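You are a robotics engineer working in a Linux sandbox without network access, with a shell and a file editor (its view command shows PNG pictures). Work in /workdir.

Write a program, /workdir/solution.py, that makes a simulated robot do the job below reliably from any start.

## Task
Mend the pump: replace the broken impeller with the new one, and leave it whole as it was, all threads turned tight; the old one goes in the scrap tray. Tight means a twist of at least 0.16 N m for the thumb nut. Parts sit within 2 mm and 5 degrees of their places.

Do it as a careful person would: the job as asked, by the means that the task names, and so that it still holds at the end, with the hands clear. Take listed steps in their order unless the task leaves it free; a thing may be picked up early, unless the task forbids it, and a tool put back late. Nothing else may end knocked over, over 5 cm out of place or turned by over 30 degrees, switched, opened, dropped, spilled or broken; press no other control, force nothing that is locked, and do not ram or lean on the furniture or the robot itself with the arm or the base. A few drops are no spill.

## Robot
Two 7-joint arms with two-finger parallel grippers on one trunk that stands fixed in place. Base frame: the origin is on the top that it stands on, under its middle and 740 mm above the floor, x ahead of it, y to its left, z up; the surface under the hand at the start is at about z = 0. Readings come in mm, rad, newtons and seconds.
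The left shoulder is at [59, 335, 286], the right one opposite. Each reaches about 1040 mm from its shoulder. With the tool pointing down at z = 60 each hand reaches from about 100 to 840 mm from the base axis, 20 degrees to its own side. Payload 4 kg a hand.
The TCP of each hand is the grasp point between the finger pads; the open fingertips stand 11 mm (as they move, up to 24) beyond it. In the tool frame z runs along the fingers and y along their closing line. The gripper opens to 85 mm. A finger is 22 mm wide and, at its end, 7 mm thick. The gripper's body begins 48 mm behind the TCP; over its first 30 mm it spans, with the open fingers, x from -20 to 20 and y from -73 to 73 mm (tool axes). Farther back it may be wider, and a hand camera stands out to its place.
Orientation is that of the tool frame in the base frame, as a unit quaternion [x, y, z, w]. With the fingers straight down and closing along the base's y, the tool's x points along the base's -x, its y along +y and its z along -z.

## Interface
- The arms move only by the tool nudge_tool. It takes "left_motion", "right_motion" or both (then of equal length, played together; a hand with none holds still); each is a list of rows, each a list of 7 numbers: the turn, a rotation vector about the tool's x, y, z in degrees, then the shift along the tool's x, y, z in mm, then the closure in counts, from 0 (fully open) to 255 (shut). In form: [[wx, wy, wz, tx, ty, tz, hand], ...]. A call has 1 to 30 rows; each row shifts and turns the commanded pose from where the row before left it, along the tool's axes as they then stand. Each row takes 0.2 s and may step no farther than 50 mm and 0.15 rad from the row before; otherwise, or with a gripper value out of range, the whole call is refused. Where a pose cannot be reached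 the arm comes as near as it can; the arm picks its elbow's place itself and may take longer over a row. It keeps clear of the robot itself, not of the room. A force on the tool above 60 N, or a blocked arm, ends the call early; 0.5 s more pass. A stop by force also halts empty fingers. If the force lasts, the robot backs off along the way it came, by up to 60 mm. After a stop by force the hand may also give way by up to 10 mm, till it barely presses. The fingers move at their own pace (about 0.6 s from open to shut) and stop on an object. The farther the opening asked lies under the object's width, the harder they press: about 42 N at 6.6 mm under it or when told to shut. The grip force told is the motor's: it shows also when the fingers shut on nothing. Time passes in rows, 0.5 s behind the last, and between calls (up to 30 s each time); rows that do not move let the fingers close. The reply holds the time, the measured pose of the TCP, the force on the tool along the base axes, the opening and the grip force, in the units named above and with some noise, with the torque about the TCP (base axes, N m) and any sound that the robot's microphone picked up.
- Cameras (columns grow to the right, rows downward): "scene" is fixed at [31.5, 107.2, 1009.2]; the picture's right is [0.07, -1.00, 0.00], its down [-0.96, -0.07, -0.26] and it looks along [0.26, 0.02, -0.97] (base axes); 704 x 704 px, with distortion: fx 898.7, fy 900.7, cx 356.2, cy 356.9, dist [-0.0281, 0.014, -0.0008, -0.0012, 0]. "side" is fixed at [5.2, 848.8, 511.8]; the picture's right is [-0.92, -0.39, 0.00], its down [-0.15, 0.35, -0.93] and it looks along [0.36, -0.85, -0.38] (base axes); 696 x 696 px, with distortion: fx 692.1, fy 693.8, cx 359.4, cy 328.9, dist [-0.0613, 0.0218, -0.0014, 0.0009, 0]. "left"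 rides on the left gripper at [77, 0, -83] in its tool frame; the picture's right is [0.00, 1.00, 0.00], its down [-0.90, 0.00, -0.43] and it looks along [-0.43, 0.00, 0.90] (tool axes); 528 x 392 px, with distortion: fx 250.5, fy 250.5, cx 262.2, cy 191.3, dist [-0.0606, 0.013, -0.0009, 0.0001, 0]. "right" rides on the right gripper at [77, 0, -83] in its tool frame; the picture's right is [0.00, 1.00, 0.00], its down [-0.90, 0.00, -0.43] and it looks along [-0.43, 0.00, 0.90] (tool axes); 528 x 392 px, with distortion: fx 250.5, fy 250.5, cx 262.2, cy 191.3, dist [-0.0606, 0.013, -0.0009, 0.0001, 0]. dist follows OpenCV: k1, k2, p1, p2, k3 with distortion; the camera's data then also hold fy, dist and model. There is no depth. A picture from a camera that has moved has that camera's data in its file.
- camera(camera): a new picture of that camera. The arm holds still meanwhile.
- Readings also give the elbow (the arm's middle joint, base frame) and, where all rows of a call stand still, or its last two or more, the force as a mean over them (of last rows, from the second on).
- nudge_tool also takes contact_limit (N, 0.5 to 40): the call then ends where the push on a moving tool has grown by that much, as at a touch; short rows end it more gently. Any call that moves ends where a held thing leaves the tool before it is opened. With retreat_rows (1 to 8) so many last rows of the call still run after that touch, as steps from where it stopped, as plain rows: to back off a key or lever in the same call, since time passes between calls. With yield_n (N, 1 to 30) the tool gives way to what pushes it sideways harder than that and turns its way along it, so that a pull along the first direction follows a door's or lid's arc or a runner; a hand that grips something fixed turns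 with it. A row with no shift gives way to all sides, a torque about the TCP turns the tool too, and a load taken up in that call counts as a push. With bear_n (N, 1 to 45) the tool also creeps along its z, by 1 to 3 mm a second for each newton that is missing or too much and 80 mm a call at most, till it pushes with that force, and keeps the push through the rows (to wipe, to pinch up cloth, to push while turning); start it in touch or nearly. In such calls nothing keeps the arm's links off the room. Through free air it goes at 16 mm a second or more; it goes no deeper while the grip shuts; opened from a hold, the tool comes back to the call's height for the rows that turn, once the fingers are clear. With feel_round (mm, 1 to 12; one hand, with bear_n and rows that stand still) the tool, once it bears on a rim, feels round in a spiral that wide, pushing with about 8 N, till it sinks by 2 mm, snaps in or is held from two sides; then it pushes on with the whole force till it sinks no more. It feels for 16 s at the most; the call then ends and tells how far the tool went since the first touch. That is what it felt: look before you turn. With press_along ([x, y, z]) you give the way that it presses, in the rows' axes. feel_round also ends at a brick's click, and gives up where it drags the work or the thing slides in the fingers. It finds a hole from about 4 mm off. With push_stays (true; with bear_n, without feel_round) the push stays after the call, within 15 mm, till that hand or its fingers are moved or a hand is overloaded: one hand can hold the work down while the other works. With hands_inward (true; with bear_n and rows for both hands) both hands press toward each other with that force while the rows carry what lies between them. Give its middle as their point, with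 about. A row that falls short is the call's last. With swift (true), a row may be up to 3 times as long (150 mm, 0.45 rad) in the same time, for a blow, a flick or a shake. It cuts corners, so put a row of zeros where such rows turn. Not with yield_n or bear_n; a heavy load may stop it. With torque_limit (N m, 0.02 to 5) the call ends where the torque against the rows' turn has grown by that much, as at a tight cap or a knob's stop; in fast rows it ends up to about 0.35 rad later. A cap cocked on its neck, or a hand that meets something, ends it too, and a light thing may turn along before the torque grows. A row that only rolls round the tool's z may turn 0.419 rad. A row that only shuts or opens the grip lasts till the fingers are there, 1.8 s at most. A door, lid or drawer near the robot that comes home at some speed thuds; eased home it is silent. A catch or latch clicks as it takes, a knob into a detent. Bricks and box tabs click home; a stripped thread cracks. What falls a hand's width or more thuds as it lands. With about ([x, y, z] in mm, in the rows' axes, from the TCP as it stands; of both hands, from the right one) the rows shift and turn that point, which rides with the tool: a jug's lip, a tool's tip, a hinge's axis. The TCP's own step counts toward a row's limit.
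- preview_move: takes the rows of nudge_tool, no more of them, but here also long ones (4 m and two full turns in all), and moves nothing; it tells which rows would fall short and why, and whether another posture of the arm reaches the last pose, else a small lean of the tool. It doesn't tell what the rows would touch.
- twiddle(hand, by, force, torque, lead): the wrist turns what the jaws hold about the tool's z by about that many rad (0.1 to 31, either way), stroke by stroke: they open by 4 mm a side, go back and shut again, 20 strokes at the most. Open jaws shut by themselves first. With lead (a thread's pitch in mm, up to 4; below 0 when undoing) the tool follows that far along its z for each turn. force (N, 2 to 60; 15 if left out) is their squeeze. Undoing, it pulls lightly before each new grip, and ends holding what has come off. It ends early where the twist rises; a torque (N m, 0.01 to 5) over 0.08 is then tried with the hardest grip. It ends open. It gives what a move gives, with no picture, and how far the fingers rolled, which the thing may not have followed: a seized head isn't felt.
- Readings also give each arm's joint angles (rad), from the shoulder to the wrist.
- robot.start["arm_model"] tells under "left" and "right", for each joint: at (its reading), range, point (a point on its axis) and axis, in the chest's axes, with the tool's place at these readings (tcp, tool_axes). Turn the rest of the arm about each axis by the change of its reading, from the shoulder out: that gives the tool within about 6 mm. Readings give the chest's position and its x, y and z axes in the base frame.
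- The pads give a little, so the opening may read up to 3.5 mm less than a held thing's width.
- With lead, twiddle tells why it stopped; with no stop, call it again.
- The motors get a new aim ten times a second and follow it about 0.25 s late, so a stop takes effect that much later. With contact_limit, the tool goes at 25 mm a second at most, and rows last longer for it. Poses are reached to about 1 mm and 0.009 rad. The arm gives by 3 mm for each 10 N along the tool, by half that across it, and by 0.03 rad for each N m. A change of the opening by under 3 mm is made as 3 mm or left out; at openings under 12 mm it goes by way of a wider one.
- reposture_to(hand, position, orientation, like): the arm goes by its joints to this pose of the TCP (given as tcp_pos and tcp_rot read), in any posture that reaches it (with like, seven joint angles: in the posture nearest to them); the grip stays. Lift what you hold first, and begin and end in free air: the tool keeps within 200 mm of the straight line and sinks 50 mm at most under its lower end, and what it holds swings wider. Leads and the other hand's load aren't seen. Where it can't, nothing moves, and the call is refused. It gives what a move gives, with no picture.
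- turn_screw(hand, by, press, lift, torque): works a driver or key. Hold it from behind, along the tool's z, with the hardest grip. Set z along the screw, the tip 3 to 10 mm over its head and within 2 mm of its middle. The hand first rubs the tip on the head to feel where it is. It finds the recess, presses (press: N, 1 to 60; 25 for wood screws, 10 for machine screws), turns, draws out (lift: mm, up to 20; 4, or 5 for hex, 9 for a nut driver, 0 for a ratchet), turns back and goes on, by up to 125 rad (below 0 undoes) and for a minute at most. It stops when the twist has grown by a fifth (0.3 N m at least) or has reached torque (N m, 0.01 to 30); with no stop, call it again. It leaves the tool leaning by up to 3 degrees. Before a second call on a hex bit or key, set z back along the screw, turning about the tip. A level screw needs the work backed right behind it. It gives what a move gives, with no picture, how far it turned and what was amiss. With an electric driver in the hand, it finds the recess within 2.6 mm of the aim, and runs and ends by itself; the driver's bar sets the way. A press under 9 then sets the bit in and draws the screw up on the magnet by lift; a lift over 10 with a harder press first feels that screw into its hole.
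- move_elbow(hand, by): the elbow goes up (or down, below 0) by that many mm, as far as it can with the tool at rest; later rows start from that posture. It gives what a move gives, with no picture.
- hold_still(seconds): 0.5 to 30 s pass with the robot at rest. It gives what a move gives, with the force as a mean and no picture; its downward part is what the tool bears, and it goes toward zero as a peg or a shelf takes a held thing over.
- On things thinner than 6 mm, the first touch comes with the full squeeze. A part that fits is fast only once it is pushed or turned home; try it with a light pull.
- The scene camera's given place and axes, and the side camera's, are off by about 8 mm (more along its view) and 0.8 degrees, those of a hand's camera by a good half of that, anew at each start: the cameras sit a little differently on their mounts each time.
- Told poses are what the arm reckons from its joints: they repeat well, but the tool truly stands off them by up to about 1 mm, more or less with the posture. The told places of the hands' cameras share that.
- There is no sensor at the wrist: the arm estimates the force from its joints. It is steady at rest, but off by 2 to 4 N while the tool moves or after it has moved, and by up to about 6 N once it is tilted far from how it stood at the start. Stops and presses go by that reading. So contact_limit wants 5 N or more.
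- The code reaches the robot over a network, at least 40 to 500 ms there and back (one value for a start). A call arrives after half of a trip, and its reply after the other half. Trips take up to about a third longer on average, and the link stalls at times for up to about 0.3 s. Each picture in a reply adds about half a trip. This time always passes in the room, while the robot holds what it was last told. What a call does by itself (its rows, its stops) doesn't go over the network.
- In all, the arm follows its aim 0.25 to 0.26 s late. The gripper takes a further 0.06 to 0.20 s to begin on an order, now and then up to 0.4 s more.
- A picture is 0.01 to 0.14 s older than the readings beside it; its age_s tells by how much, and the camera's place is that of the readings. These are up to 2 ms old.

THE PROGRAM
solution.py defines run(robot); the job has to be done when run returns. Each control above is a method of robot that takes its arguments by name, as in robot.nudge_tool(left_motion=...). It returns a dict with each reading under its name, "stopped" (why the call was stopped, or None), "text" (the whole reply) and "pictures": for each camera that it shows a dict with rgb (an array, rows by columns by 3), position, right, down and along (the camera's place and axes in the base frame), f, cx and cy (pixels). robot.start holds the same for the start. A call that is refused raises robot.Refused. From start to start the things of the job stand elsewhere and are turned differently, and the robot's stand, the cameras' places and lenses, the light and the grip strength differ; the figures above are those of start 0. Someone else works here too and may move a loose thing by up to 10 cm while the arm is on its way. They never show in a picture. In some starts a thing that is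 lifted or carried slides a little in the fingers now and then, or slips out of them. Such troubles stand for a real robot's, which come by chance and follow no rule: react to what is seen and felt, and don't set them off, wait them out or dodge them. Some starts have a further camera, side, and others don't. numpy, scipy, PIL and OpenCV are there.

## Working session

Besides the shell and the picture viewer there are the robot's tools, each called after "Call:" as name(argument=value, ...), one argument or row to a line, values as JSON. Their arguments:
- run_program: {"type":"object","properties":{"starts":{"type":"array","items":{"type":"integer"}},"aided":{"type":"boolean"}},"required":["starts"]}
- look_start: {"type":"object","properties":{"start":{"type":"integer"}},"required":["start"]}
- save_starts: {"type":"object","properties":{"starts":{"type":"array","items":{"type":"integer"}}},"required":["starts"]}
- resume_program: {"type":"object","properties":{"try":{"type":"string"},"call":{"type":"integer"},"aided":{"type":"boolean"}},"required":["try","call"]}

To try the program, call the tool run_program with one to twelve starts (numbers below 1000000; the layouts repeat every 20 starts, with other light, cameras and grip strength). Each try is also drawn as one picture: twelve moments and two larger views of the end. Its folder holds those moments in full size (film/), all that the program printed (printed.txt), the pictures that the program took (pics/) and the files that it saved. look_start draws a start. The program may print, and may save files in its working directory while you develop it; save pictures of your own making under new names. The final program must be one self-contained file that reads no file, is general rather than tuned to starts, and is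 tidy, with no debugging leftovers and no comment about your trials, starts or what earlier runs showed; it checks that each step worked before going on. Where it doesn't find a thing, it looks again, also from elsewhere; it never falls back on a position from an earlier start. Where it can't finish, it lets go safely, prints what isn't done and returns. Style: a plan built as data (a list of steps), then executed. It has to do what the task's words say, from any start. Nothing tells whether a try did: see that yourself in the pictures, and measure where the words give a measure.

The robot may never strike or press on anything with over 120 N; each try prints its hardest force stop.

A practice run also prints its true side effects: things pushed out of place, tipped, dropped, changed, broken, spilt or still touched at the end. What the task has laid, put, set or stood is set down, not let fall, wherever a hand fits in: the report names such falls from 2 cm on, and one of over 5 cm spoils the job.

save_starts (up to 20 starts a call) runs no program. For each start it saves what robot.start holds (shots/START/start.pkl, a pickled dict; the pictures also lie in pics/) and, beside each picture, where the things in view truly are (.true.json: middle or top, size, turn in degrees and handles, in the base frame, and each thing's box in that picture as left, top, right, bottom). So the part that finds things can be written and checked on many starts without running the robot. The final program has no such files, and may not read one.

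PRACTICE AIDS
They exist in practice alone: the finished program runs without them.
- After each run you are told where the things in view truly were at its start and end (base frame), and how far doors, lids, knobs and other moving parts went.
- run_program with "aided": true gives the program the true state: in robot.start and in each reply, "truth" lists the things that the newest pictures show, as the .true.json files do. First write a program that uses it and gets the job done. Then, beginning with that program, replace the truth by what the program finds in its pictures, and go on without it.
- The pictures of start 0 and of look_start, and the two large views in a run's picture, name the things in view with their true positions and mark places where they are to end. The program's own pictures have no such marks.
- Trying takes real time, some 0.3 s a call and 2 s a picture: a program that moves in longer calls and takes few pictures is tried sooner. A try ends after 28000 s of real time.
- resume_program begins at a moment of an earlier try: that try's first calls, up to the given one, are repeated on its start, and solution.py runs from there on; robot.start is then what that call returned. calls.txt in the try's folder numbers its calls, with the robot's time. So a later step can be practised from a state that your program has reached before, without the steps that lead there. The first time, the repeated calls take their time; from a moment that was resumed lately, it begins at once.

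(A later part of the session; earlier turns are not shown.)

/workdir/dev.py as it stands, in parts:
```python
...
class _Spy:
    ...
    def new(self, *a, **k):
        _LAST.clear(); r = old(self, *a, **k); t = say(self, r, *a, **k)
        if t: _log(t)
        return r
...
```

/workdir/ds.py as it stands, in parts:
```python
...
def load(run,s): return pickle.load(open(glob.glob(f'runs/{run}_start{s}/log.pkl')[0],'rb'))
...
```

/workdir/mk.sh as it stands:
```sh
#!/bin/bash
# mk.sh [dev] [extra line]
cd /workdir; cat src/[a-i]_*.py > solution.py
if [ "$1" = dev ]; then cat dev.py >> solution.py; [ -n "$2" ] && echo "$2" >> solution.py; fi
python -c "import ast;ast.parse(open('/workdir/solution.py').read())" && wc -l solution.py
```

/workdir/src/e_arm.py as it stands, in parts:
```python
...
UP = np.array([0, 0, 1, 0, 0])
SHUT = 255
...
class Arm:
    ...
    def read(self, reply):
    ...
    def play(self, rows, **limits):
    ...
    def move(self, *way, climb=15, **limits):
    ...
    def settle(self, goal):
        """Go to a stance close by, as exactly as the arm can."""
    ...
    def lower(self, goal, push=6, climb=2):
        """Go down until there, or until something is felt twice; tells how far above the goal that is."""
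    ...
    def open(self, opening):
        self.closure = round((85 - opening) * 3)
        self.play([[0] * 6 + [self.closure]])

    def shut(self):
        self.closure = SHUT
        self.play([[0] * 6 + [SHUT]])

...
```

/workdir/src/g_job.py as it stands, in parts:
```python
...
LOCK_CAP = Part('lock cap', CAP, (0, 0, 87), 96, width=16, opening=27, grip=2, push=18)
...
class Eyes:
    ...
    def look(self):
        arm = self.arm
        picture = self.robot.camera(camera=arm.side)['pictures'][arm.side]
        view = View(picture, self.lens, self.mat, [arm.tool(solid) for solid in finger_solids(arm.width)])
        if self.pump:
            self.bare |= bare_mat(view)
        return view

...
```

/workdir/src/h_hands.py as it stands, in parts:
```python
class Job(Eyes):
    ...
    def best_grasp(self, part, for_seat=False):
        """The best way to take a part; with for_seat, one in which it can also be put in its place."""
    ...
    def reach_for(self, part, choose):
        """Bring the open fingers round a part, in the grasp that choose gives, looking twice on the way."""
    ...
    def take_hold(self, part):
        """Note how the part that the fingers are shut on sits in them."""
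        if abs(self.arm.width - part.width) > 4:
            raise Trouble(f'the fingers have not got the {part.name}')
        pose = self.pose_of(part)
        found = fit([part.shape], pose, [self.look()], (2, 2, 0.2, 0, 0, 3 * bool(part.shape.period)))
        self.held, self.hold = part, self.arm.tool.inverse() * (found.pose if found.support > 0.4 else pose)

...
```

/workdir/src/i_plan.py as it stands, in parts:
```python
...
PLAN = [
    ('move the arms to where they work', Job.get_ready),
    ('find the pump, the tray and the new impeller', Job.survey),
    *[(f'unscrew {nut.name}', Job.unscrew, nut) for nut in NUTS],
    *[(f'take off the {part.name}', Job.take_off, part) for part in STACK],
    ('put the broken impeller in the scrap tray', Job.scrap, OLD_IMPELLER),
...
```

```bash
cd /workdir; sed -n '/put on the new/,$p' runs/017_start6/trace.txt | cut -c1-200 | head -48; echo; cat runs/017_start11/trace.txt | cut -c1-200 | sed -n '1,12p;38,97p'
```

```text
  794.0 #332  == put on the new impeller
  798.7 #334      sight new impeller s=0.98 n=121 at=[ 311.4 -221.9    0. ] d=[0.  0.8 0. ] err=[-0.6  0.1] dyaw=0 z=0 tilt=0
  802.5 #337      sight new impeller s=0.95 n=163 at=[ 311.6 -222.1    0. ] d=[ 0.2 -0.1  0. ] err=[-0.4 -0.1] dyaw=0 z=0 tilt=0
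  808.8 #342      take_hold new impeller s=0.89 n=134 at=[ 311.7 -222.    -0. ] yaw=9.0 d=[ 0.  0. -0.] err=[-0.3 -0. ] dyaw=0 z=0 tilt=0
  808.8 #342    HOLD new impeller hold=[ 0.6  0.1 25.5] w=45.9 ff=29.9 stance=[ 311.1 -222.3   25.5 -140.8   -0.1] q=[ 0.3  0.6 -0.1  2.4  0.3  0.2 -0. ]
  814.6 #345      check_hold z=151.9 hold=[ 0.6  0.1 26.2] s=0.97 err=[ 0.4 -0.6] dyaw=-1 z=152 tilt=1
  814.6 #345      sight_pump pump motor s=0.99 n=199 at=[169.5  -6.1   0.1] yaw=-119.2 d=[ 0.  -0.1  0.1] err=[ 0.5 -0.1] dyaw=-0 z=0 tilt=0
  817.6 #347      check_hold z=105.9 hold=[ 0.6  0.1 26.8] s=0.97 err=[ 0.9 -0.2] dyaw=-0 z=107 tilt=0
  817.6 #347      sight_pump pump motor s=1.00 n=211 at=[169.6  -6.    0.1] yaw=-119.3 d=[0.  0.  0.1] err=[ 0.6 -0. ] dyaw=-0 z=0 tilt=0
  821.5 #351      settle off=[-0.5 -0.6 -0.3  0.2  0.3]
  826.7 #353      lower short=5.9 off=[0.5 0. ] F=[1.5 2.4 2.1]
  826.7 #354      check_hold z=72.4 hold=[ 0.6  0.1 26.3] s=0.84 err=[ 1.  -0.9] dyaw=-1 z=73 tilt=0
  832.8 #358      sight_pump pump motor s=1.00 n=195 at=[169.5  -6.1   0.1] yaw=-119.3 d=[-0.1 -0.   0.1] err=[ 0.5 -0.1] dyaw=-0 z=0 tilt=0
  832.8 #358      seated new impeller s=0.88 n=97 at=[169.8  -5.9  70.4] yaw=-119.3 d=[ 0.3  0.1 -0.6] err=[-0.2 -0.9] dyaw=-0 z=71 tilt=0
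  832.8 #358  == put on the lock cap
  838.1 #362      sight lock cap s=1.00 n=33 at=[220.1 140.3   0. ] d=[-0.1 -0.1  0. ] err=[ 0.1 -0.7] dyaw=-0 z=0 tilt=0
  841.9 #365      sight lock cap s=1.00 n=50 at=[220.  140.4   0. ] d=[-0.1  0.1  0. ] err=[-0.  -0.6] dyaw=-0 z=0 tilt=0
  847.6 #370      take_hold lock cap s=1.00 n=24 at=[220.2 140.7  -0. ] yaw=-120.2 d=[ 0.2  0.3 -0. ] err=[ 0.2 -0.3] dyaw=-0 z=0 tilt=0
  847.6 #370    HOLD lock cap hold=[ 0.3 -0.5 26. ] w=15.7 ff=29.9 stance=[220.7 140.5  26.  -75.3  -0. ] q=[ 0.9  0.9 -0.5  1.7  0.6  0.8  0.1]
  852.7 #373      check_hold z=151.3 hold=[ 0.3 -0.5 26.1] s=1.00 err=[-0.4  0.4] dyaw=-0 z=151 tilt=0
  852.7 #373      sight_pump pump motor s=1.00 n=181 at=[169.4  -6.2   0.1] yaw=-119.3 d=[-0.1 -0.2  0.1] err=[ 0.4 -0.2] dyaw=-0 z=0 tilt=0
  855.7 #375      check_hold z=105.8 hold=[ 0.3 -0.5 26.2] s=0.84 err=[-0.6  0.1] dyaw=-0 z=106 tilt=0
  855.7 #375      sight_pump pump motor s=1.00 n=208 at=[169.5  -5.9   0.1] yaw=-119.3 d=[0.2 0.3 0.1] err=[0.5 0.1] dyaw=-0 z=0 tilt=0
  859.7 #377    !nudge_tool ['heard: snap'] None rolled=None p=[169.8  -5.6 113.4] w=15.7 q=[ 0.8  0.5 -0.7  2.1  0.5  0.7  0.1]
  863.1 #380      check_hold z=156.2 hold=[ 0.3 -0.5 25.6] s=1.00 err=[-0.6  0.3] dyaw=-0 z=156 tilt=1
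  863.1 #380      sight_pump pump motor s=0.49 n=89 at=[166.8  -4.4   0. ] yaw=-119.6 d=[-2.7  1.5  0. ] err=[-3.2  1.6] dyaw=0 z=67 tilt=1
  896.7 #396  ** TROUBLE the pump is not to be seen [seek < new < sight_pump < line_up < guide_in < put_on]
  896.7 #396  == get the hand free
  901.9 #397    !nudge_tool ['heard: pop'] stopped in row 17 (right hand): the force on the tool passed its limit at 76 N (the readings are from after the stop); the commanded pose is now the measured
  901.9 #397  ** TROUBLE stopped in row 17 (right hand): the force on the tool passed its limit at 76 N (the readings are from after the stop); the commanded pose is now the measured one [play < move 
  901.9 #397  == get the hand free
  905.0 #398    !nudge_tool  stopped in row 10 (right hand): the force on the tool passed its limit at 72 N (the readings are from after the stop); the commanded pose is now the measured one rolled=No
  905.0 #398  ** TROUBLE stopped in row 10 (right hand): the force on the tool passed its limit at 72 N (the readings are from after the stop); the commanded pose is now the measured one [play < move 
  905.0 #398  == get the hand free
  908.2 #399    !nudge_tool  stopped in row 10 (right hand): the force on the tool passed its limit at 71 N (the readings are from after the stop); the commanded pose is now the measured one rolled=No
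  908.2 #399  ** TROUBLE stopped in row 10 (right hand): the force on the tool passed its limit at 71 N (the readings are from after the stop); the commanded pose is now the measured one [play < move 
  908.2 #399  == put on the lock cap
  913.0 #403      sight lock cap NONE err=[-7.8 18.7] dyaw=-155 z=47 tilt=164
  928.2 #411    SEEK the lock cap -> [215.7 125.    0. ] err=[-12.3   3. ] dyaw=-35 z=47 tilt=164
  932.1 #413      sight lock cap s=0.73 n=11 at=[214.1 114.3   0. ] d=[ -1.6 -10.7   0. ] err=[-13.9  -7.7] dyaw=-155 z=47 tilt=164
  938.7 #418  ** TROUBLE the arm falls short [settle < new < travel < reach_for < pick < fetch < put_on]
  938.7 #418  == get the hand free
  939.7 #419  == put on the lock cap
  939.7 #419  ** TROUBLE the hand cannot get at the lock cap [fetch < put_on]
  939.7 #419  == get the hand free
  940.8 #420  == put on the lock cap
  940.8 #420  ** TROUBLE the hand cannot get at the lock cap [fetch < put_on]
  940.8 #420  == get the hand free

    0.0 #0    == move the arms to where they work
   17.3 #3    == find the pump, the tray and the new impeller
   42.3 #17     lens [2.39, -2.39, 0.38, -0.38, 0.08, 0.69, 0.3] err=[-0.1 -0.6] dyaw=-0 z=0 tilt=0
   42.3 #17     SEEK the tray -> [145.2 -78.2   0. ] err=[-0.8 -1.2] dyaw=-0 z=0 tilt=0
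   42.3 #17     SEEK the new impeller -> [ 116.1 -210.4    0. ] err=[ 0.1 -0.4] dyaw=-0 z=0 tilt=0
   42.3 #17   == unscrew thumb nut 1
   54.9 #21       sight_pump pump motor s=0.99 n=188 at=[ 366.6 -189.6    0. ] yaw=-90.3 d=[-0.3 -0.   0. ] err=[-0.4 -0.6] dyaw=-0 z=0 tilt=0
   59.2 #24       sight_pump pump motor s=1.00 n=160 at=[ 366.5 -189.6    0.1] yaw=-90.2 d=[-0.1  0.   0.1] err=[-0.5 -0.6] dyaw=-0 z=0 tilt=0
   72.3 #30         stroke turns=5.99 [ 410.5 -214.9  141.2  -40.2    0. ] q3=-0.2
   79.3 #34         stroke turns=5.84 [ 410.5 -215.   141.6  -39.9    0.3] q3=-0.3
   86.5 #38         stroke turns=5.68 [ 410.7 -215.8  142.5  -40.2    0.2] q3=-0.2
   93.8 #42         stroke turns=5.53 [ 411.2 -215.6  142.1  -40.    -0.2] q3=-0.2
  284.7 #146        stroke turns=1.49 [ 409.1 -214.   145.6  -39.8   -0.1] q3=-0.3
  292.6 #150        stroke turns=1.33 [ 409.2 -212.9  146.2  -40.4   -0.4] q3=-0.3
  300.2 #154        stroke turns=1.17 [ 408.6 -212.3  146.7  -40.    -0.3] q3=-0.3
  307.9 #158        stroke turns=1.02 [ 408.6 -212.6  145.5  -39.9   -0.4] q3=-0.3
  315.8 #162        stroke turns=0.87 [ 408.9 -212.6  145.4  -39.6   -0.4] q3=-0.3
  323.7 #166        stroke turns=0.71 [ 409.5 -211.1  145.9  -40.1   -0.4] q3=-0.3
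  330.3 #167    !twiddle  None rolled=-0.977 p=[ 409.8 -215.7  147.2] w=34.7 q=[-0.2  0.4 -0.7  2.   0.4  0.8  2.7]
  333.7 #169        stroke turns=0.55 [ 411.3 -215.   147.3  -39.9   -0.2] q3=-0.4
  340.4 #170    !twiddle  None rolled=-0.977 p=[ 411.9 -216.8  148.2] w=35.6 q=[-0.3  0.5 -0.8  2.   0.4  0.8  2.7]
  343.9 #172        stroke turns=0.40 [ 410.5 -215.5  147.3  -40.2   -0. ] q3=-0.5
  350.5 #173    !twiddle  None rolled=-0.977 p=[ 411.9 -217.8  148.1] w=35.6 q=[-0.3  0.5 -0.8  2.   0.5  0.9  2.6]
  354.3 #175        stroke turns=0.24 [ 410.8 -215.3  147.4  -39.9   -0.1] q3=-0.6
  360.7 #176    !twiddle  None rolled=-0.977 p=[ 411.8 -217.3  148.7] w=35.6 q=[-0.3  0.5 -0.9  2.   0.5  0.9  2.6]
  364.5 #178        stroke turns=0.09 [ 410.5 -216.   147.5  -39.9   -0.2] q3=-0.6
  371.5 #179    !twiddle  None rolled=-0.977 p=[ 411.8 -217.2  148.4] w=35.3 q=[-0.4  0.5 -0.9  2.   0.6  0.9  2.5]
  375.4 #181        stroke turns=-0.07 [ 410.5 -215.7  147.3  -39.9   -0.1] q3=-0.7
  382.1 #182    !twiddle  None rolled=-0.977 p=[ 410.9 -218.   147.7] w=34.7 q=[-0.4  0.6 -1.   2.   0.6  0.9  2.5]
  386.1 #184        stroke turns=-0.22 [ 411.1 -215.7  148.   -40.2    0.2] q3=-0.7
  392.8 #185    !twiddle  None rolled=-0.977 p=[ 410.6 -218.8  148.3] w=35.3 q=[-0.4  0.6 -1.   2.   0.6  0.9  2.5]
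  396.6 #187        stroke turns=-0.38 [ 411.  -215.   148.1  -40.4   -0.2] q3=-0.7
  403.2 #188    !twiddle  None rolled=-0.977 p=[ 410.9 -218.4  149.3] w=35.3 q=[-0.4  0.6 -1.   2.   0.6  0.9  2.5]
  407.0 #190        stroke turns=-0.54 [ 410.8 -215.1  147.5  -39.8   -0.1] q3=-0.7
  413.5 #191    !twiddle  None rolled=-0.977 p=[ 410.6 -219.   148.1] w=35.3 q=[-0.4  0.6 -1.   2.   0.6  0.9  2.5]
  417.5 #193        stroke turns=-0.69 [ 410.2 -214.5  148.   -40.2    0.1] q3=-0.7
  424.1 #194    !twiddle  None rolled=-0.977 p=[ 409.8 -218.8  148.5] w=35.3 q=[-0.4  0.6 -1.   2.   0.6  0.9  2.5]
  427.9 #196        stroke turns=-0.85 [ 410.9 -215.   148.6  -40.3    0.3] q3=-0.7
  434.2 #197    !twiddle  None rolled=-0.977 p=[ 410.7 -218.9  149.7] w=35.3 q=[-0.4  0.6 -1.   2.   0.6  0.9  2.5]
  438.3 #199        stroke turns=-1.00 [ 410.5 -214.6  148.3  -40.4   -0.1] q3=-0.7
  444.9 #200    !twiddle  None rolled=-0.977 p=[ 410.6 -219.   148.8] w=35.3 q=[-0.4  0.6 -1.   2.   0.6  0.9  2.5]
  448.8 #202        stroke turns=-1.16 [ 411.2 -214.5  148.8  -40.1    0. ] q3=-0.7
  455.4 #203    !twiddle  None rolled=-0.977 p=[ 410.4 -219.   149.3] w=35.3 q=[-0.4  0.6 -1.   2.   0.6  0.9  2.5]
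  459.4 #205        stroke turns=-1.31 [ 410.7 -215.5  149.4  -40.2   -0.1] q3=-0.8
  466.1 #206    !twiddle  None rolled=-0.977 p=[ 411.2 -218.7  149.6] w=35.3 q=[-0.4  0.6 -1.   2.   0.6  0.9  2.5]
  470.0 #208        stroke turns=-1.47 [ 411.  -214.9  149.6  -39.9    0.1] q3=-0.8
  476.9 #209    !twiddle  None rolled=-0.977 p=[ 410.7 -218.6  149.7] w=35.3 q=[-0.4  0.6 -1.   2.   0.6  0.9  2.5]
  480.9 #211        stroke turns=-1.62 [ 410.5 -215.6  148.7  -40.2   -0. ] q3=-0.8
  487.6 #212    !twiddle  None rolled=-0.977 p=[ 410.2 -219.4  149.5] w=35.3 q=[-0.4  0.6 -1.   2.   0.6  0.9  2.5]
  491.4 #214        stroke turns=-1.78 [ 410.9 -215.2  149.6  -40.3   -0.1] q3=-0.8
  498.1 #215    !twiddle  None rolled=-0.977 p=[ 410.3 -219.6  150. ] w=35.3 q=[-0.4  0.6 -1.   2.   0.6  0.9  2.5]
  501.9 #217        stroke turns=-1.94 [ 410.7 -215.6  149.8  -40.3   -0. ] q3=-0.8
  508.5 #218    !twiddle  None rolled=-0.977 p=[ 410.8 -219.2  150.8] w=35.3 q=[-0.4  0.6 -1.   2.   0.6  0.9  2.5]
  512.3 #220        stroke turns=-2.09 [ 410.9 -215.   150.1  -40.2   -0.1] q3=-0.8
  512.3 #220  ** TROUBLE thumb nut 1 does not come off [unscrew]
  512.3 #220  == get the hand free
  514.0 #221  == unscrew thumb nut 1
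  516.3 #223      sight_pump pump motor s=0.99 n=203 at=[ 372.4 -192.6    0. ] yaw=-91.2 d=[ 5.9 -3.   0. ] err=[-0.6 -0.6] dyaw=-0 z=0 tilt=0
  518.3 #225      sight_pump pump motor s=0.99 n=192 at=[ 372.5 -192.5    0. ] yaw=-91.1 d=[0.1 0.1 0. ] err=[-0.5 -0.5] dyaw=-0 z=0 tilt=0
  522.8 #228      sight_pump pump motor s=1.00 n=159 at=[ 372.5 -192.5    0.1] yaw=-91.1 d=[-0.  -0.   0.1] err=[-0.5 -0.5] dyaw=-0 z=0 tilt=0
  527.8 #232      settle off=[-0.6  0.8  0.1  0.3 -0. ]
  530.7 #233  ** TROUBLE thumb nut 1 does not come off [unscrew]
  530.7 #233  == get the hand free
  532.4 #234  == unscrew thumb nut 1
  534.8 #236      sight_pump pump motor s=0.99 n=192 at=[ 372.6 -193.     0. ] yaw=-91.1 d=[ 0.1 -0.4  0. ] err=[-0.4 -1. ] dyaw=-0 z=0 tilt=0
  539.2 #239      sight_pump pump motor s=1.00 n=161 at=[ 372.7 -192.9    0.1] yaw=-91.1 d=[0.1 0.1 0.1] err=[-0.3 -0.9] dyaw=-0 z=0 tilt=0
  544.2 #243      settle off=[ 0.1 -0.9 -1.   0.2 -0. ]
  547.0 #244  ** TROUBLE the hand has no room to turn thumb nut 1 [stroke_range < reach_for_nut < unscrew]
  547.0 #244  == get the hand free
  548.7 #245  == unscrew thumb nut 1
  548.7 #245  ** TROUBLE the hand has no room to turn thumb nut 1 [stroke_range < <lambda> < reach_for < reach_for_nut < unscrew]
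  548.7 #245  == get the hand free
```

```bash
cd /workdir; sed -n '9,40p' runs/017_start11/trace.txt | cut -c1-100; head -c 1500 runs/017_start11/calls.txt; echo; sed -n '610,616p' runs/017_start0/calls.txt | cut -c1-400; sed -n '298,301p' runs/017_start0/calls.txt | cut -c1-400; ls runs/017_start11 | head -30
```

```text
   72.3 #30         stroke turns=5.99 [ 410.5 -214.9  141.2  -40.2    0. ] q3=-0.2
   79.3 #34         stroke turns=5.84 [ 410.5 -215.   141.6  -39.9    0.3] q3=-0.3
   86.5 #38         stroke turns=5.68 [ 410.7 -215.8  142.5  -40.2    0.2] q3=-0.2
   93.8 #42         stroke turns=5.53 [ 411.2 -215.6  142.1  -40.    -0.2] q3=-0.2
  100.9 #46         stroke turns=5.37 [ 410.3 -215.1  141.7  -40.     0.1] q3=-0.2
  108.4 #50         stroke turns=5.22 [ 410.4 -215.1  142.4  -40.2    0. ] q3=-0.2
  115.7 #54         stroke turns=5.06 [ 410.1 -215.2  142.6  -40.1   -0.1] q3=-0.2
  123.0 #58         stroke turns=4.91 [ 410.4 -215.   142.5  -39.8    0.3] q3=-0.2
  130.5 #62         stroke turns=4.75 [ 410.8 -214.5  142.9  -40.2    0.2] q3=-0.2
  137.7 #66         stroke turns=4.59 [ 410.5 -214.9  143.2  -40.2   -0.3] q3=-0.2
  144.9 #70         stroke turns=4.44 [ 410.7 -215.1  143.3  -40.1    0. ] q3=-0.2
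  152.3 #74         stroke turns=4.28 [ 409.7 -215.5  144.4  -40.     0.3] q3=-0.2
  159.5 #78         stroke turns=4.13 [ 410.  -215.1  143.5  -40.2    0. ] q3=-0.2
  167.0 #82         stroke turns=3.97 [ 410.7 -215.   143.5  -40.3   -0.2] q3=-0.2
  174.3 #86         stroke turns=3.82 [ 410.6 -215.8  143.3  -40.3    0.2] q3=-0.2
  181.3 #90         stroke turns=3.66 [ 411.6 -215.   144.3  -40.2    0.1] q3=-0.2
  188.8 #94         stroke turns=3.51 [ 410.2 -215.6  143.8  -40.2    0.3] q3=-0.2
  196.5 #98         stroke turns=3.35 [ 411.1 -215.   144.4  -40.3   -0.1] q3=-0.2
  203.6 #102        stroke turns=3.19 [ 410.8 -215.1  144.5  -40.1   -0.1] q3=-0.2
  210.6 #106        stroke turns=3.04 [ 410.7 -215.7  144.8  -40.2    0.1] q3=-0.2
  217.8 #110        stroke turns=2.88 [ 410.5 -214.8  144.7  -39.9   -0.2] q3=-0.2
  225.0 #114        stroke turns=2.73 [ 410.8 -215.4  144.9  -40.    -0.1] q3=-0.2
  232.3 #118        stroke turns=2.57 [ 411.3 -214.6  145.5  -40.2    0.3] q3=-0.2
  240.0 #122        stroke turns=2.42 [ 410.4 -214.9  145.1  -40.2    0.1] q3=-0.2
  247.2 #126        stroke turns=2.26 [ 410.8 -214.7  145.2  -39.9    0.3] q3=-0.2
  254.5 #130        stroke turns=2.11 [ 411.5 -215.1  145.7  -39.9   -0.2] q3=-0.2
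  261.9 #134        stroke turns=1.95 [ 410.6 -214.7  145.6  -39.8    0.1] q3=-0.2
  269.8 #138        stroke turns=1.80 [ 411.1 -212.8  146.   -40.2   -0.1] q3=-0.2
  277.1 #142        stroke turns=1.64 [ 410.6 -215.5  146.3  -40.1   -0.3] q3=-0.3
  284.7 #146        stroke turns=1.49 [ 409.1 -214.   145.6  -39.8   -0.1] q3=-0.3
  292.6 #150        stroke turns=1.33 [ 409.2 -212.9  146.2  -40.4   -0.4] q3=-0.3
  300.2 #154        stroke turns=1.17 [ 408.6 -212.3  146.7  -40.    -0.3] q3=-0.3
1 4.0 s nudge_tool
2 5.4 s nudge_tool
3 17.3 s reposture_to
4 21.0 s nudge_tool
5 21.3 s camera
6 24.8 s nudge_tool
7 25.2 s camera
8 27.8 s nudge_tool
9 28.2 s camera
10 31.2 s nudge_tool
11 31.6 s camera
12 33.9 s nudge_tool
13 34.3 s camera
14 38.1 s nudge_tool
15 38.5 s camera
16 42.3 s nudge_tool
17 42.7 s camera
18 47.3 s nudge_tool
19 49.0 s nudge_tool
20 54.9 s nudge_tool
21 55.2 s camera
22 56.9 s nudge_tool
23 59.2 s nudge_tool
24 59.5 s camera
25 61.0 s nudge_tool
26 64.0 s nudge_tool
27 65.5 s nudge_tool
28 68.6 s nudge_tool
29 69.8 s nudge_tool
30 72.3 s nudge_tool
31 73.5 s nudge_tool
32 75.8 s nudge_tool
33 77.1 s nudge_tool
34 79.3 s nudge_tool
35 80.6 s nudge_tool
36 82.8 s nudge_tool
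37 84.1 s nudge_tool
38 86.5 s nudge_tool
39 88.0 s nudge_tool
40 90.3 s nudge_tool
41 91.6 s nudge_tool
42 93.8 s nudge_tool
43 95.1 s nudge_tool
44 97.4 s nudge_tool
45 98.7 s nudge_tool
46 100.9 s nudge_tool
47 102.4 s nudge_tool
48 104.6 s nudge_tool
49 105.9 s nudge_tool
50 108.4 s nudge_tool
51 109.8 s nudge_tool
52 112.1 s nudge_tool
53 113.4 s nudge_tool
54 115.7 s nudge_tool
55 117.0 s nudge_tool
56 119.3 s nudge_tool
57 120.7 s nudge_tool
58 123.0 s nudge_tool
59 124.4 s nudge_tool
60 126.7 s nudge_tool
61 128.0 s nudge_tool
62 130.5 s nudge_tool
63 131.7 s nudge_tool
64 134.0 s nudge_tool
65 135.2 s nudge_tool
66 137.7 s nudge_tool
67 139.1 s nudge_tool
68 141.4 s nudge_tool
69 142.6 s nudge_tool
70 144.9 s nudge_tool
71 146.2 s nudge_tool
72 148.4 s nudge_tool
73 150
610 1161.3 s nudge_tool
611 1164.0 s nudge_tool
612 1165.5 s nudge_tool
613 1167.4 s nudge_tool
614 1167.6 s camera
615 1171.5 s nudge_tool
616 1171.6 s camera
298 729.3 s camera
299 730.9 s nudge_tool
300 734.7 s nudge_tool
301 734.9 s camera
calls.txt
film
film.png
meta.pkl
pics
printed.txt
solution.py
state_0000.pkl
state_0003.pkl
state_0017.pkl
state_0220.pkl
state_0221.pkl
state_0233.pkl
state_0234.pkl
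state_0244.pkl
state_0245.pkl
trace.txt
```

View /workdir/runs/017_start11/film.png

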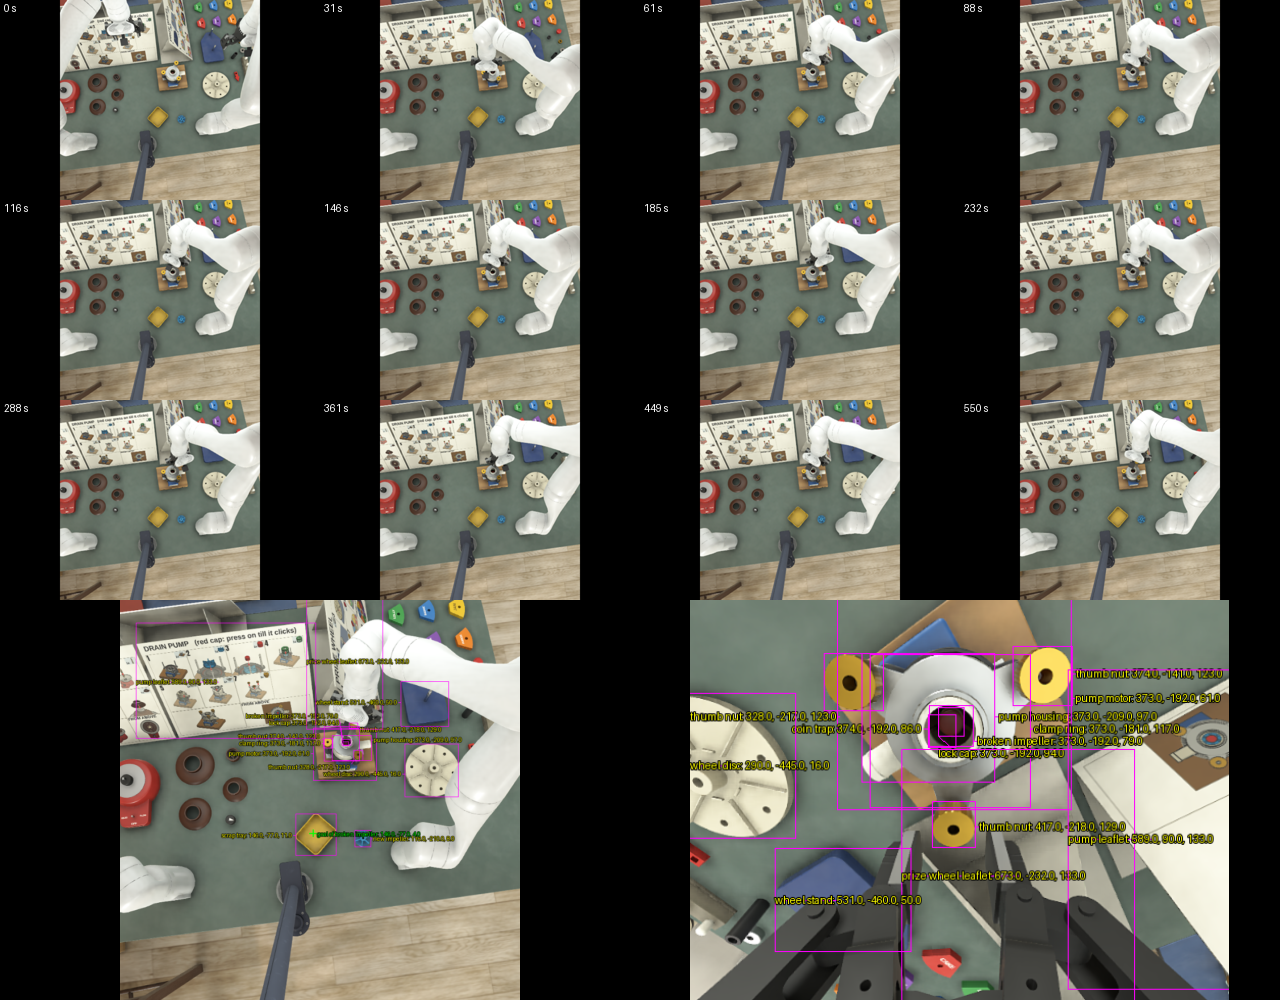

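```bash
cd /workdir; ls runs/017_start11/film runs/017_start11/pics; ls shots/11/pics; cat runs/017_start11/printed.txt | tail -30 | cut -c1-300; grep -h "leaflet" shots/11/pics/*scene.true.json | head; python - <<'E'
import json
for t in json.load(open('/workdir/shots/11/pics/000_scene.true.json')):
    if 'leaflet' in str(t): print(t)
E
```

```text
runs/017_start11/film:
00_0s.png
01_31s.png
02_61s.png
03_88s.png
04_116s.png
05_146s.png
06_185s.png
07_232s.png
08_288s.png
09_361s.png
10_449s.png
11_550s.png

runs/017_start11/pics:
000_left.json
000_left.png
000_right.json
000_right.png
000_scene.json
000_scene.png
000_side.json
000_side.png
007_right.json
007_right.png
010_right.json
010_right.png
012_right.json
012_right.png
015_right.json
015_right.png
017_right.json
017_right.png
020_right.json
020_right.png
022_right.json
022_right.png
028_right.json
028_right.png
031_right.json
031_right.png
265_right.json
265_right.png
267_right.json
267_right.png
270_right.json
270_right.png
278_right.json
278_right.png
282_right.json
282_right.png
000_left.json
000_left.png
000_left.true.json
000_right.json
000_right.png
000_right.true.json
000_scene.json
000_scene.png
000_scene.true.json
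000_side.json
000_side.png
000_side.true.json
512 Could not unscrew thumb nut 1: thumb nut 1 does not come off
531 Could not unscrew thumb nut 1: thumb nut 1 does not come off
547 Could not unscrew thumb nut 1: the hand has no room to turn thumb nut 1
549 Could not unscrew thumb nut 1: the hand has no room to turn thumb nut 1
Not done: unscrew thumb nut 1; unscrew thumb nut 2; unscrew thumb nut 3; take off the clamp ring; take off the housing; take off the coin trap; take off the lock cap; put the broken impeller in the scrap tray; put on the new impeller; put on the lock cap; put on the coin trap; put on the housing; pu
robot 550 s, real 369 s, cpu 5, calls 246, pictures 14
{"time_s": 0.0, "things": [{"name": "pump motor", "centre": [367.0, -189.0, 61.0], "size": [170.0, 140.0, 121.0], "yaw": -90.0, "tilt": 0, "foot_top_z": [0.0, 121.0], "box": [339, 222, 450, 321]}, {"name": "new impeller", "centre": [116.0, -210.0, 8.0], "size": [46.0, 46.0, 16.0], "yaw": -139.0, "tilt": 0, "foot_top_z": [0.0, 16.0], "box": [413, 405, 441, 434]}, {"name": "coin trap", "centre": [367.0, -189.0, 86.0], "size": [58.0, 58.0, 39.0], "yaw": -90.0, "tilt": 0, "foot_top_z": [66.0, 105.0]}, {"name": "pump housing", "centre": [367.0, -206.0, 97.0], "size": [108.0, 75.0, 61.0], "yaw": -90.0, "tilt": 0, "foot_top_z": [66.0, 127.0], "box": [372, 241, 440, 286]}, {"name": "clamp ring", "centre": [367.0, -178.0, 116.0], "size": [97.0, 108.0, 15.0], "yaw": -90.0, "tilt": 0, "foot_top_z": [109.0, 124.0], "box": [359, 225, 421, 287]}, {"name": "lock cap", "centre": [367.0, -189.0, 94.0], "size": [16.0, 16.0, 13.0], "yaw": -90.0, "tilt": 0, "foot_top_z": [87.0, 100.0], "box": [391, 253, 401, 260]}, {"name": "thumb nut", "centre": [411.0, -215.0, 123.0], "size": [24.0, 24.0, 21.0], "yaw": -90.0, "tilt":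 0, "foot_top_z": [113.0, 134.0], "box": [402, 214, 417, 231]}, {"name": "thumb nut", "centre": [367.0, -138.0, 123.0], "size": [24.0, 24.0, 21.0], "yaw": -90.0, "tilt": 0, "foot_top_z": [113.0, 134.0], "box": [356, 247, 372, 264]}, {"name": "thumb nut", "centre": [323.0, -215.0, 123.0], "size": [24.0, 24.0, 21.0], "yaw": -90.0, "tilt": 0, "foot_top_z": [113.0, 134.0], "box": [410, 268, 425, 286]}, {"name": "broken impeller", "centre": [367.0, -189.0, 79.0], "size": [46.0, 46.0, 16.0], "yaw": -90.0, "tilt": 0, "foot_top_z": [71.0, 87.0], "box": [388, 249, 405, 259]}, {"name": "scrap tray", "top": [146.0, -77.0, 4.0], "size": [75.0, 85.0], "yaw": -138.0}, {"name": "pump leaflet", "centre": [589.0, 90.0, 133.0], "size": [420.0, 193.0, 265.0], "yaw": -90.0, "tilt": 0, "foot_top_z": [0.0, 265.0], "box": [63, 40, 344, 243]}, {"name": "wheel disc", "centre": [290.0, -445.0, 16.0], "size": [160.0, 160.0, 32.0], "yaw": 14.0, "tilt": 0, "foot_top_z": [0.0, 32.0], "box": [501, 253, 597, 346]}, {"name": "pointer post", "centre": [450.0, -580.0, 30.0], "size": [21.0, 21.0, 60.0], "yaw": 0.0, "tilt": 0, "foot_top_z": [0.0, 60.0], "box": [601, 182, 626, 209]}, {"name": "wheel stand", "centre": [531.0, -460.0, 50.0], "size": [192.0, 124.0, 100.0], "yaw": 0.0, "tilt": 0, "foot_top_z": [0.0, 100.0], "box": [494, 97, 578, 222]}, {"name": "pointer", "centre": [325.0, -580.0, 5.0], "size": [60.0, 28.0, 10.0], "yaw": 6.0, "tilt": 0, "foot_top_z": [0.0, 10.0], "box": [612, 251, 631, 287]}]}
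```

```bash
cd /workdir; python - <<'E'
from PIL import Image
a=Image.open('shots/11/pics/000_side.png').convert('RGB'); b=Image.open('runs/017_start11/film/08_288s.png').convert('RGB'); c=Image.open('shots/11/pics/000_scene.png').convert('RGB'); d=Image.open('runs/017_start11/film/10_449s.png').convert('RGB')
print(a.size,b.size,c.size)
W=Image.new('RGB',(1400,1400))
W.paste(a.resize((700,700)),(0,0)); W.paste(c.crop((250,0,600,350)).resize((700,700)),(700,0))
s=b.size[0]/704
W.paste(b.crop([int(v*s) for v in (250,0,600,350)]).resize((700,700)),(0,700)); W.paste(d.crop([int(v*s) for v in (250,0,600,350)]).resize((700,700)),(700,700))
W.save('v/a.png')
E
```

```text
(696, 696) (640, 400) (704, 704)
```

View /workdir/v/a.png

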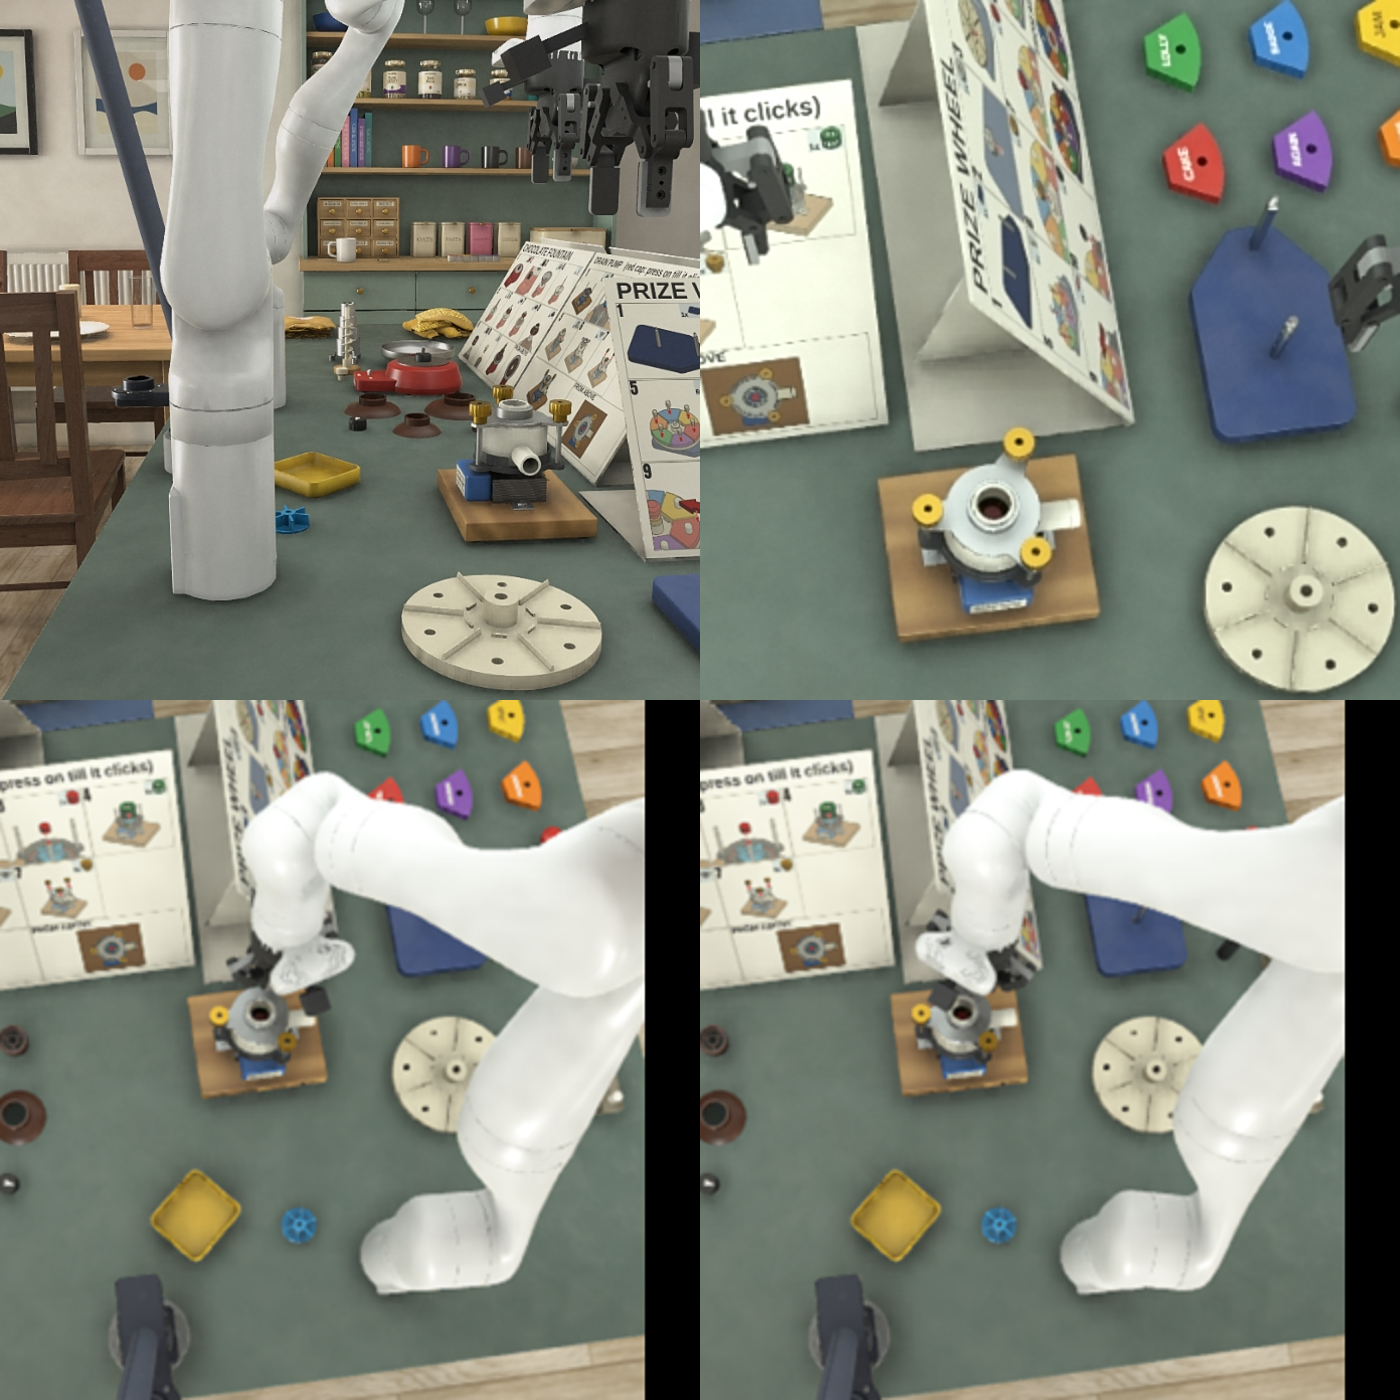

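```bash
cd /workdir; python - <<'E'
import pickle,numpy as np
M=pickle.load(open('runs/017_start11/meta.pkl','rb'))
for m in M:
    print(m['n'],m['who'],np.round(m['pos']),[(t['name'][:6],t['centre'],t['yaw'],t['size']) for t in m['truth'] if 'prize' in t['name'] or 'motor' in t['name']])
E
```

```text
5 survey [ 401. -190.  320.] [('pump m', [367.0, -189.0, 61.0], -90.0, [170.0, 140.0, 121.0]), ('prize ', [675.0, -237.0, 133.0], 0.0, [420.0, 193.0, 265.0])]
7 survey [380. 110. 321.] [('pump m', [367.0, -189.0, 61.0], -90.0, [170.0, 140.0, 121.0])]
9 survey [270. -31. 320.] [('pump m', [367.0, -189.0, 61.0], -90.0, [170.0, 140.0, 121.0])]
11 look_down [ 367. -153.  220.] [('pump m', [367.0, -189.0, 61.0], -90.0, [170.0, 140.0, 121.0]), ('prize ', [675.0, -237.0, 133.0], 0.0, [420.0, 193.0, 265.0])]
13 look_down [ 365. -232.  250.] [('pump m', [367.0, -189.0, 61.0], -90.0, [170.0, 140.0, 121.0]), ('prize ', [675.0, -237.0, 133.0], 0.0, [420.0, 193.0, 265.0])]
15 look_down [ 366. -153.  235.] [('pump m', [367.0, -189.0, 61.0], -90.0, [170.0, 140.0, 121.0]), ('prize ', [675.0, -237.0, 133.0], 0.0, [420.0, 193.0, 265.0])]
17 look_down [ 366. -224.  220.] [('pump m', [367.0, -189.0, 61.0], -90.0, [170.0, 140.0, 121.0]), ('prize ', [675.0, -237.0, 133.0], 0.0, [420.0, 193.0, 265.0])]
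21 reach_for [ 411. -215.  237.] [('pump m', [367.0, -189.0, 61.0], -90.0, [170.0, 140.0, 121.0]), ('prize ', [675.0, -237.0, 133.0], 0.0, [420.0, 193.0, 265.0])]
24 reach_for [ 411. -215.  167.] [('pump m', [367.0, -189.0, 61.0], -90.0, [170.0, 140.0, 121.0]), ('prize ', [675.0, -237.0, 133.0], 0.0, [420.0, 193.0, 265.0])]
223 reach_for [ 411. -216.  245.] [('pump m', [373.0, -192.0, 61.0], -91.0, [170.0, 140.0, 121.0]), ('prize ', [673.0, -232.0, 133.0], -1.0, [420.0, 193.0, 265.0])]
225 reach_for [ 416. -219.  244.] [('pump m', [373.0, -192.0, 61.0], -91.0, [170.0, 140.0, 121.0]), ('prize ', [673.0, -232.0, 133.0], -1.0, [420.0, 193.0, 265.0])]
228 reach_for [ 416. -219.  176.] [('pump m', [373.0, -192.0, 61.0], -91.0, [170.0, 140.0, 121.0]), ('prize ', [673.0, -232.0, 133.0], -1.0, [420.0, 193.0, 265.0])]
236 reach_for [ 416. -219.  245.] [('pump m', [373.0, -192.0, 61.0], -91.0, [170.0, 140.0, 121.0]), ('prize ', [673.0, -232.0, 133.0], -1.0, [420.0, 193.0, 265.0])]
239 reach_for [ 416. -220.  176.] [('pump m', [373.0, -192.0, 61.0], -91.0, [170.0, 140.0, 121.0]), ('prize ', [673.0, -232.0, 133.0], -1.0, [420.0, 193.0, 265.0])]
```

```bash
cd /workdir; cat > e13.py <<'E'
RESUME='/workdir/runs/017_start0/state_0285.pkl'
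def _exp(j):
    a=j.arm; P=LOCK_CAP
    def F(): 
        o=j.robot.hold_still(seconds=0.6); a.read(o); return np.array(o['right_contact_force'])
    def pull(tag,n,step=1):
        for i in range(n):
            a.play([[0,0,0,0,0,-step,SHUT]]); t=a.text
            f=F(); print(tag,i,round(a.stance[2],1),f,[l for l in t.split('\n') if l.startswith('heard')])
    j.reach_for(P, lambda: j.best_grasp(P)); a.shut(); j.take_hold(P); g=a.stance.copy(); print('F0',F(),g)
    pull('first',9)
    a.lower(g-UP*11,18); print('pushed',a.stance,a.stopped,F())
    a.move(g); print(a.stance,F())
    pull('second',8,1.5)
    j.look(); print([(t['name'],t['foot_top_z']) for t in _S.truth if 'motor' in t['name']])
    a.move(g,climb=3); a.open(27); print(a.stance,F()); a.settle(g); a.shut(); print(a.stance,F())
    pull('third',8,1.5)
    j.look(); print([(t['name'],t['foot_top_z']) for t in _S.truth if 'motor' in t['name']])
    a.move(g,climb=3); a.open(27)
_J2=Job
def Job(robot):
    global PLAN
    j=_J2(robot); PLAN=[('exp',_exp)]; return j
E
./mk.sh dev "$(cat e13.py)"
```

```text
1393 solution.py
```

Call:
resume_program(
  try="017_start0",
  call=285,
  aided=true,
)

```text
start 0: the program ran to its end; ended at 806 s after 83 calls; force stops 0; side effects: none; picture: runs/018_start0/film.png
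truly, at the start (base frame, mm): pump motor middle [275.0, 33.0, 61.0], turned -75.0 degrees; new impeller middle [408.0, -134.0, 8.0], turned -175.0 degrees; coin trap middle [275.0, 33.0, 86.0], turned -75.0 degrees; pump housing middle [279.0, 17.0, 97.0], turned -75.0 degrees; clamp ring middle [272.0, 44.0, 116.0], turned -75.0 degrees; lock cap middle [275.0, 33.0, 94.0], turned -75.0 degrees; thumb nut middle [324.0, 20.0, 123.0], turned -75.0 degrees; thumb nut middle [262.0, 83.0, 123.0], turned -75.0 degrees; thumb nut middle [239.0, -3.0, 123.0], turned -75.0 degrees; broken impeller middle [275.0, 33.0, 79.0], turned -75.0 degrees; scrap tray top [285.0, 196.0, 4.0], turned -89.0 degrees; pump leaflet middle [589.0, 240.0, 133.0], turned -90.0 degrees; crown middle [415.0, 290.0, 9.0], turned -90.0 degrees; small tier middle [310.0, 295.0, 12.0], turned -90.0 degrees; scrap tray middle [285.0, 196.0, 11.0], turned -89.0 degrees; large tier middle [400.0, 410.0, 13.0], turned -90.0 degrees
truly, at the end (base frame, mm): pump motor middle [271.0, 34.0, 61.0], turned -76.0 degrees; new impeller middle [408.0, -134.0, 8.0], turned -175.0 degrees; coin trap middle [120.0, 80.0, 20.0], turned -90.0 degrees; pump housing middle [272.0, -135.0, 31.0], turned -120.0 degrees; clamp ring middle [157.0, 240.0, 8.0], turned -120.0 degrees; lock cap middle [271.0, 34.0, 94.0], turned -76.0 degrees; thumb nut middle [391.0, 89.0, 11.0], turned -31.0 degrees; thumb nut middle [171.0, 129.0, 11.0], turned -39.0 degrees; thumb nut middle [160.0, -51.0, 11.0], turned -69.0 degrees; broken impeller middle [271.0, 34.0, 79.0], turned -77.0 degrees; scrap tray top [285.0, 196.0, 4.0], turned -89.0 degrees; scrap tray middle [285.0, 196.0, 11.0], turned -89.0 degrees; small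 tier middle [310.0, 295.0, 12.0], turned -90.0 degrees; switch knob middle [220.0, 315.0, 9.0], turned -20.0 degrees; crown middle [415.0, 290.0, 9.0], turned -90.0 degrees; wheel disc middle [290.0, -295.0, 16.0], turned 14.0 degrees
F0 [ 2.9 -0.1  0. ] [269.1  33.2 112.4 -74.8  -0. ]
first 0 112.4 [ 3.6  0.3 -0.1] []
first 1 114.7 [ 1.2  0.2 -0.7] ['heard: pop']
first 2 115.5 [ 0.8  0.2 -0.9] []
first 3 116.5 [ 0.6  0.2 -1.1] []
first 4 117.7 [ 0.8 -0.1 -1.3] []
first 5 118.3 [ 0.5  0.3 -1.4] []
first 6 119.3 [ 0.3  0.6 -1.5] []
first 7 120.1 [ 0.2  0.7 -1.6] []
first 8 121.5 [-0.1  0.9 -1.7] []
pushed [269.   33.  112.2 -74.8  -0.1] stopped in row 6 (right hand): the force on the tool changed by as much as was asked; the commanded pose now lies on the row's line, as far along as the tool got [ 3.7  1.5 -1.2]
[269.   33.2 112.2 -74.9   0.3] [ 4.  -1.  -0.6]
second 0 112.3 [ 4.3  1.6 -6.7] []
second 1 112.5 [ 2.3 -0.2 -9.4] []
second 2 113.6 [  1.7   0.5 -11.3] []
second 3 115.2 [  1.6   0.6 -11.5] []
second 4 116.5 [  2.3  -0.3 -11.2] []
second 5 118.1 [  1.9  -0.8 -11.3] []
second 6 119.5 [  1.6  -0.5 -11.4] []
second 7 121.4 [  0.9  -0.8 -11. ] []
[('pump motor', [8.0, 132.0])]
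[269.8  33.9 115.9 -74.9  -0.3] [ 1.2 -1.5 -0.1]
[270.6  34.1 112.2 -74.9   0.2] [2.2 0.  0.5]
third 0 112.2 [ 2.4  2.1 -2.4] []
third 1 112.3 [-0.2 -1.  -9.4] []
third 2 113.5 [ -0.2  -0.5 -10.1] []
third 3 115.2 [ -0.1   0.  -10.6] []
third 4 115.9 [  0.2   0.1 -10.5] []
third 5 117.8 [  0.5  -0.1 -10.2] []
third 6 119.6 [  0.5   0.  -10. ] []
third 7 120.6 [ 0.4 -0.2 -9.9] []
[('pump motor', [8.0, 130.0])]
The pump is mended.
robot 806 s, real 55 s, cpu 1, calls 83, pictures 5
```

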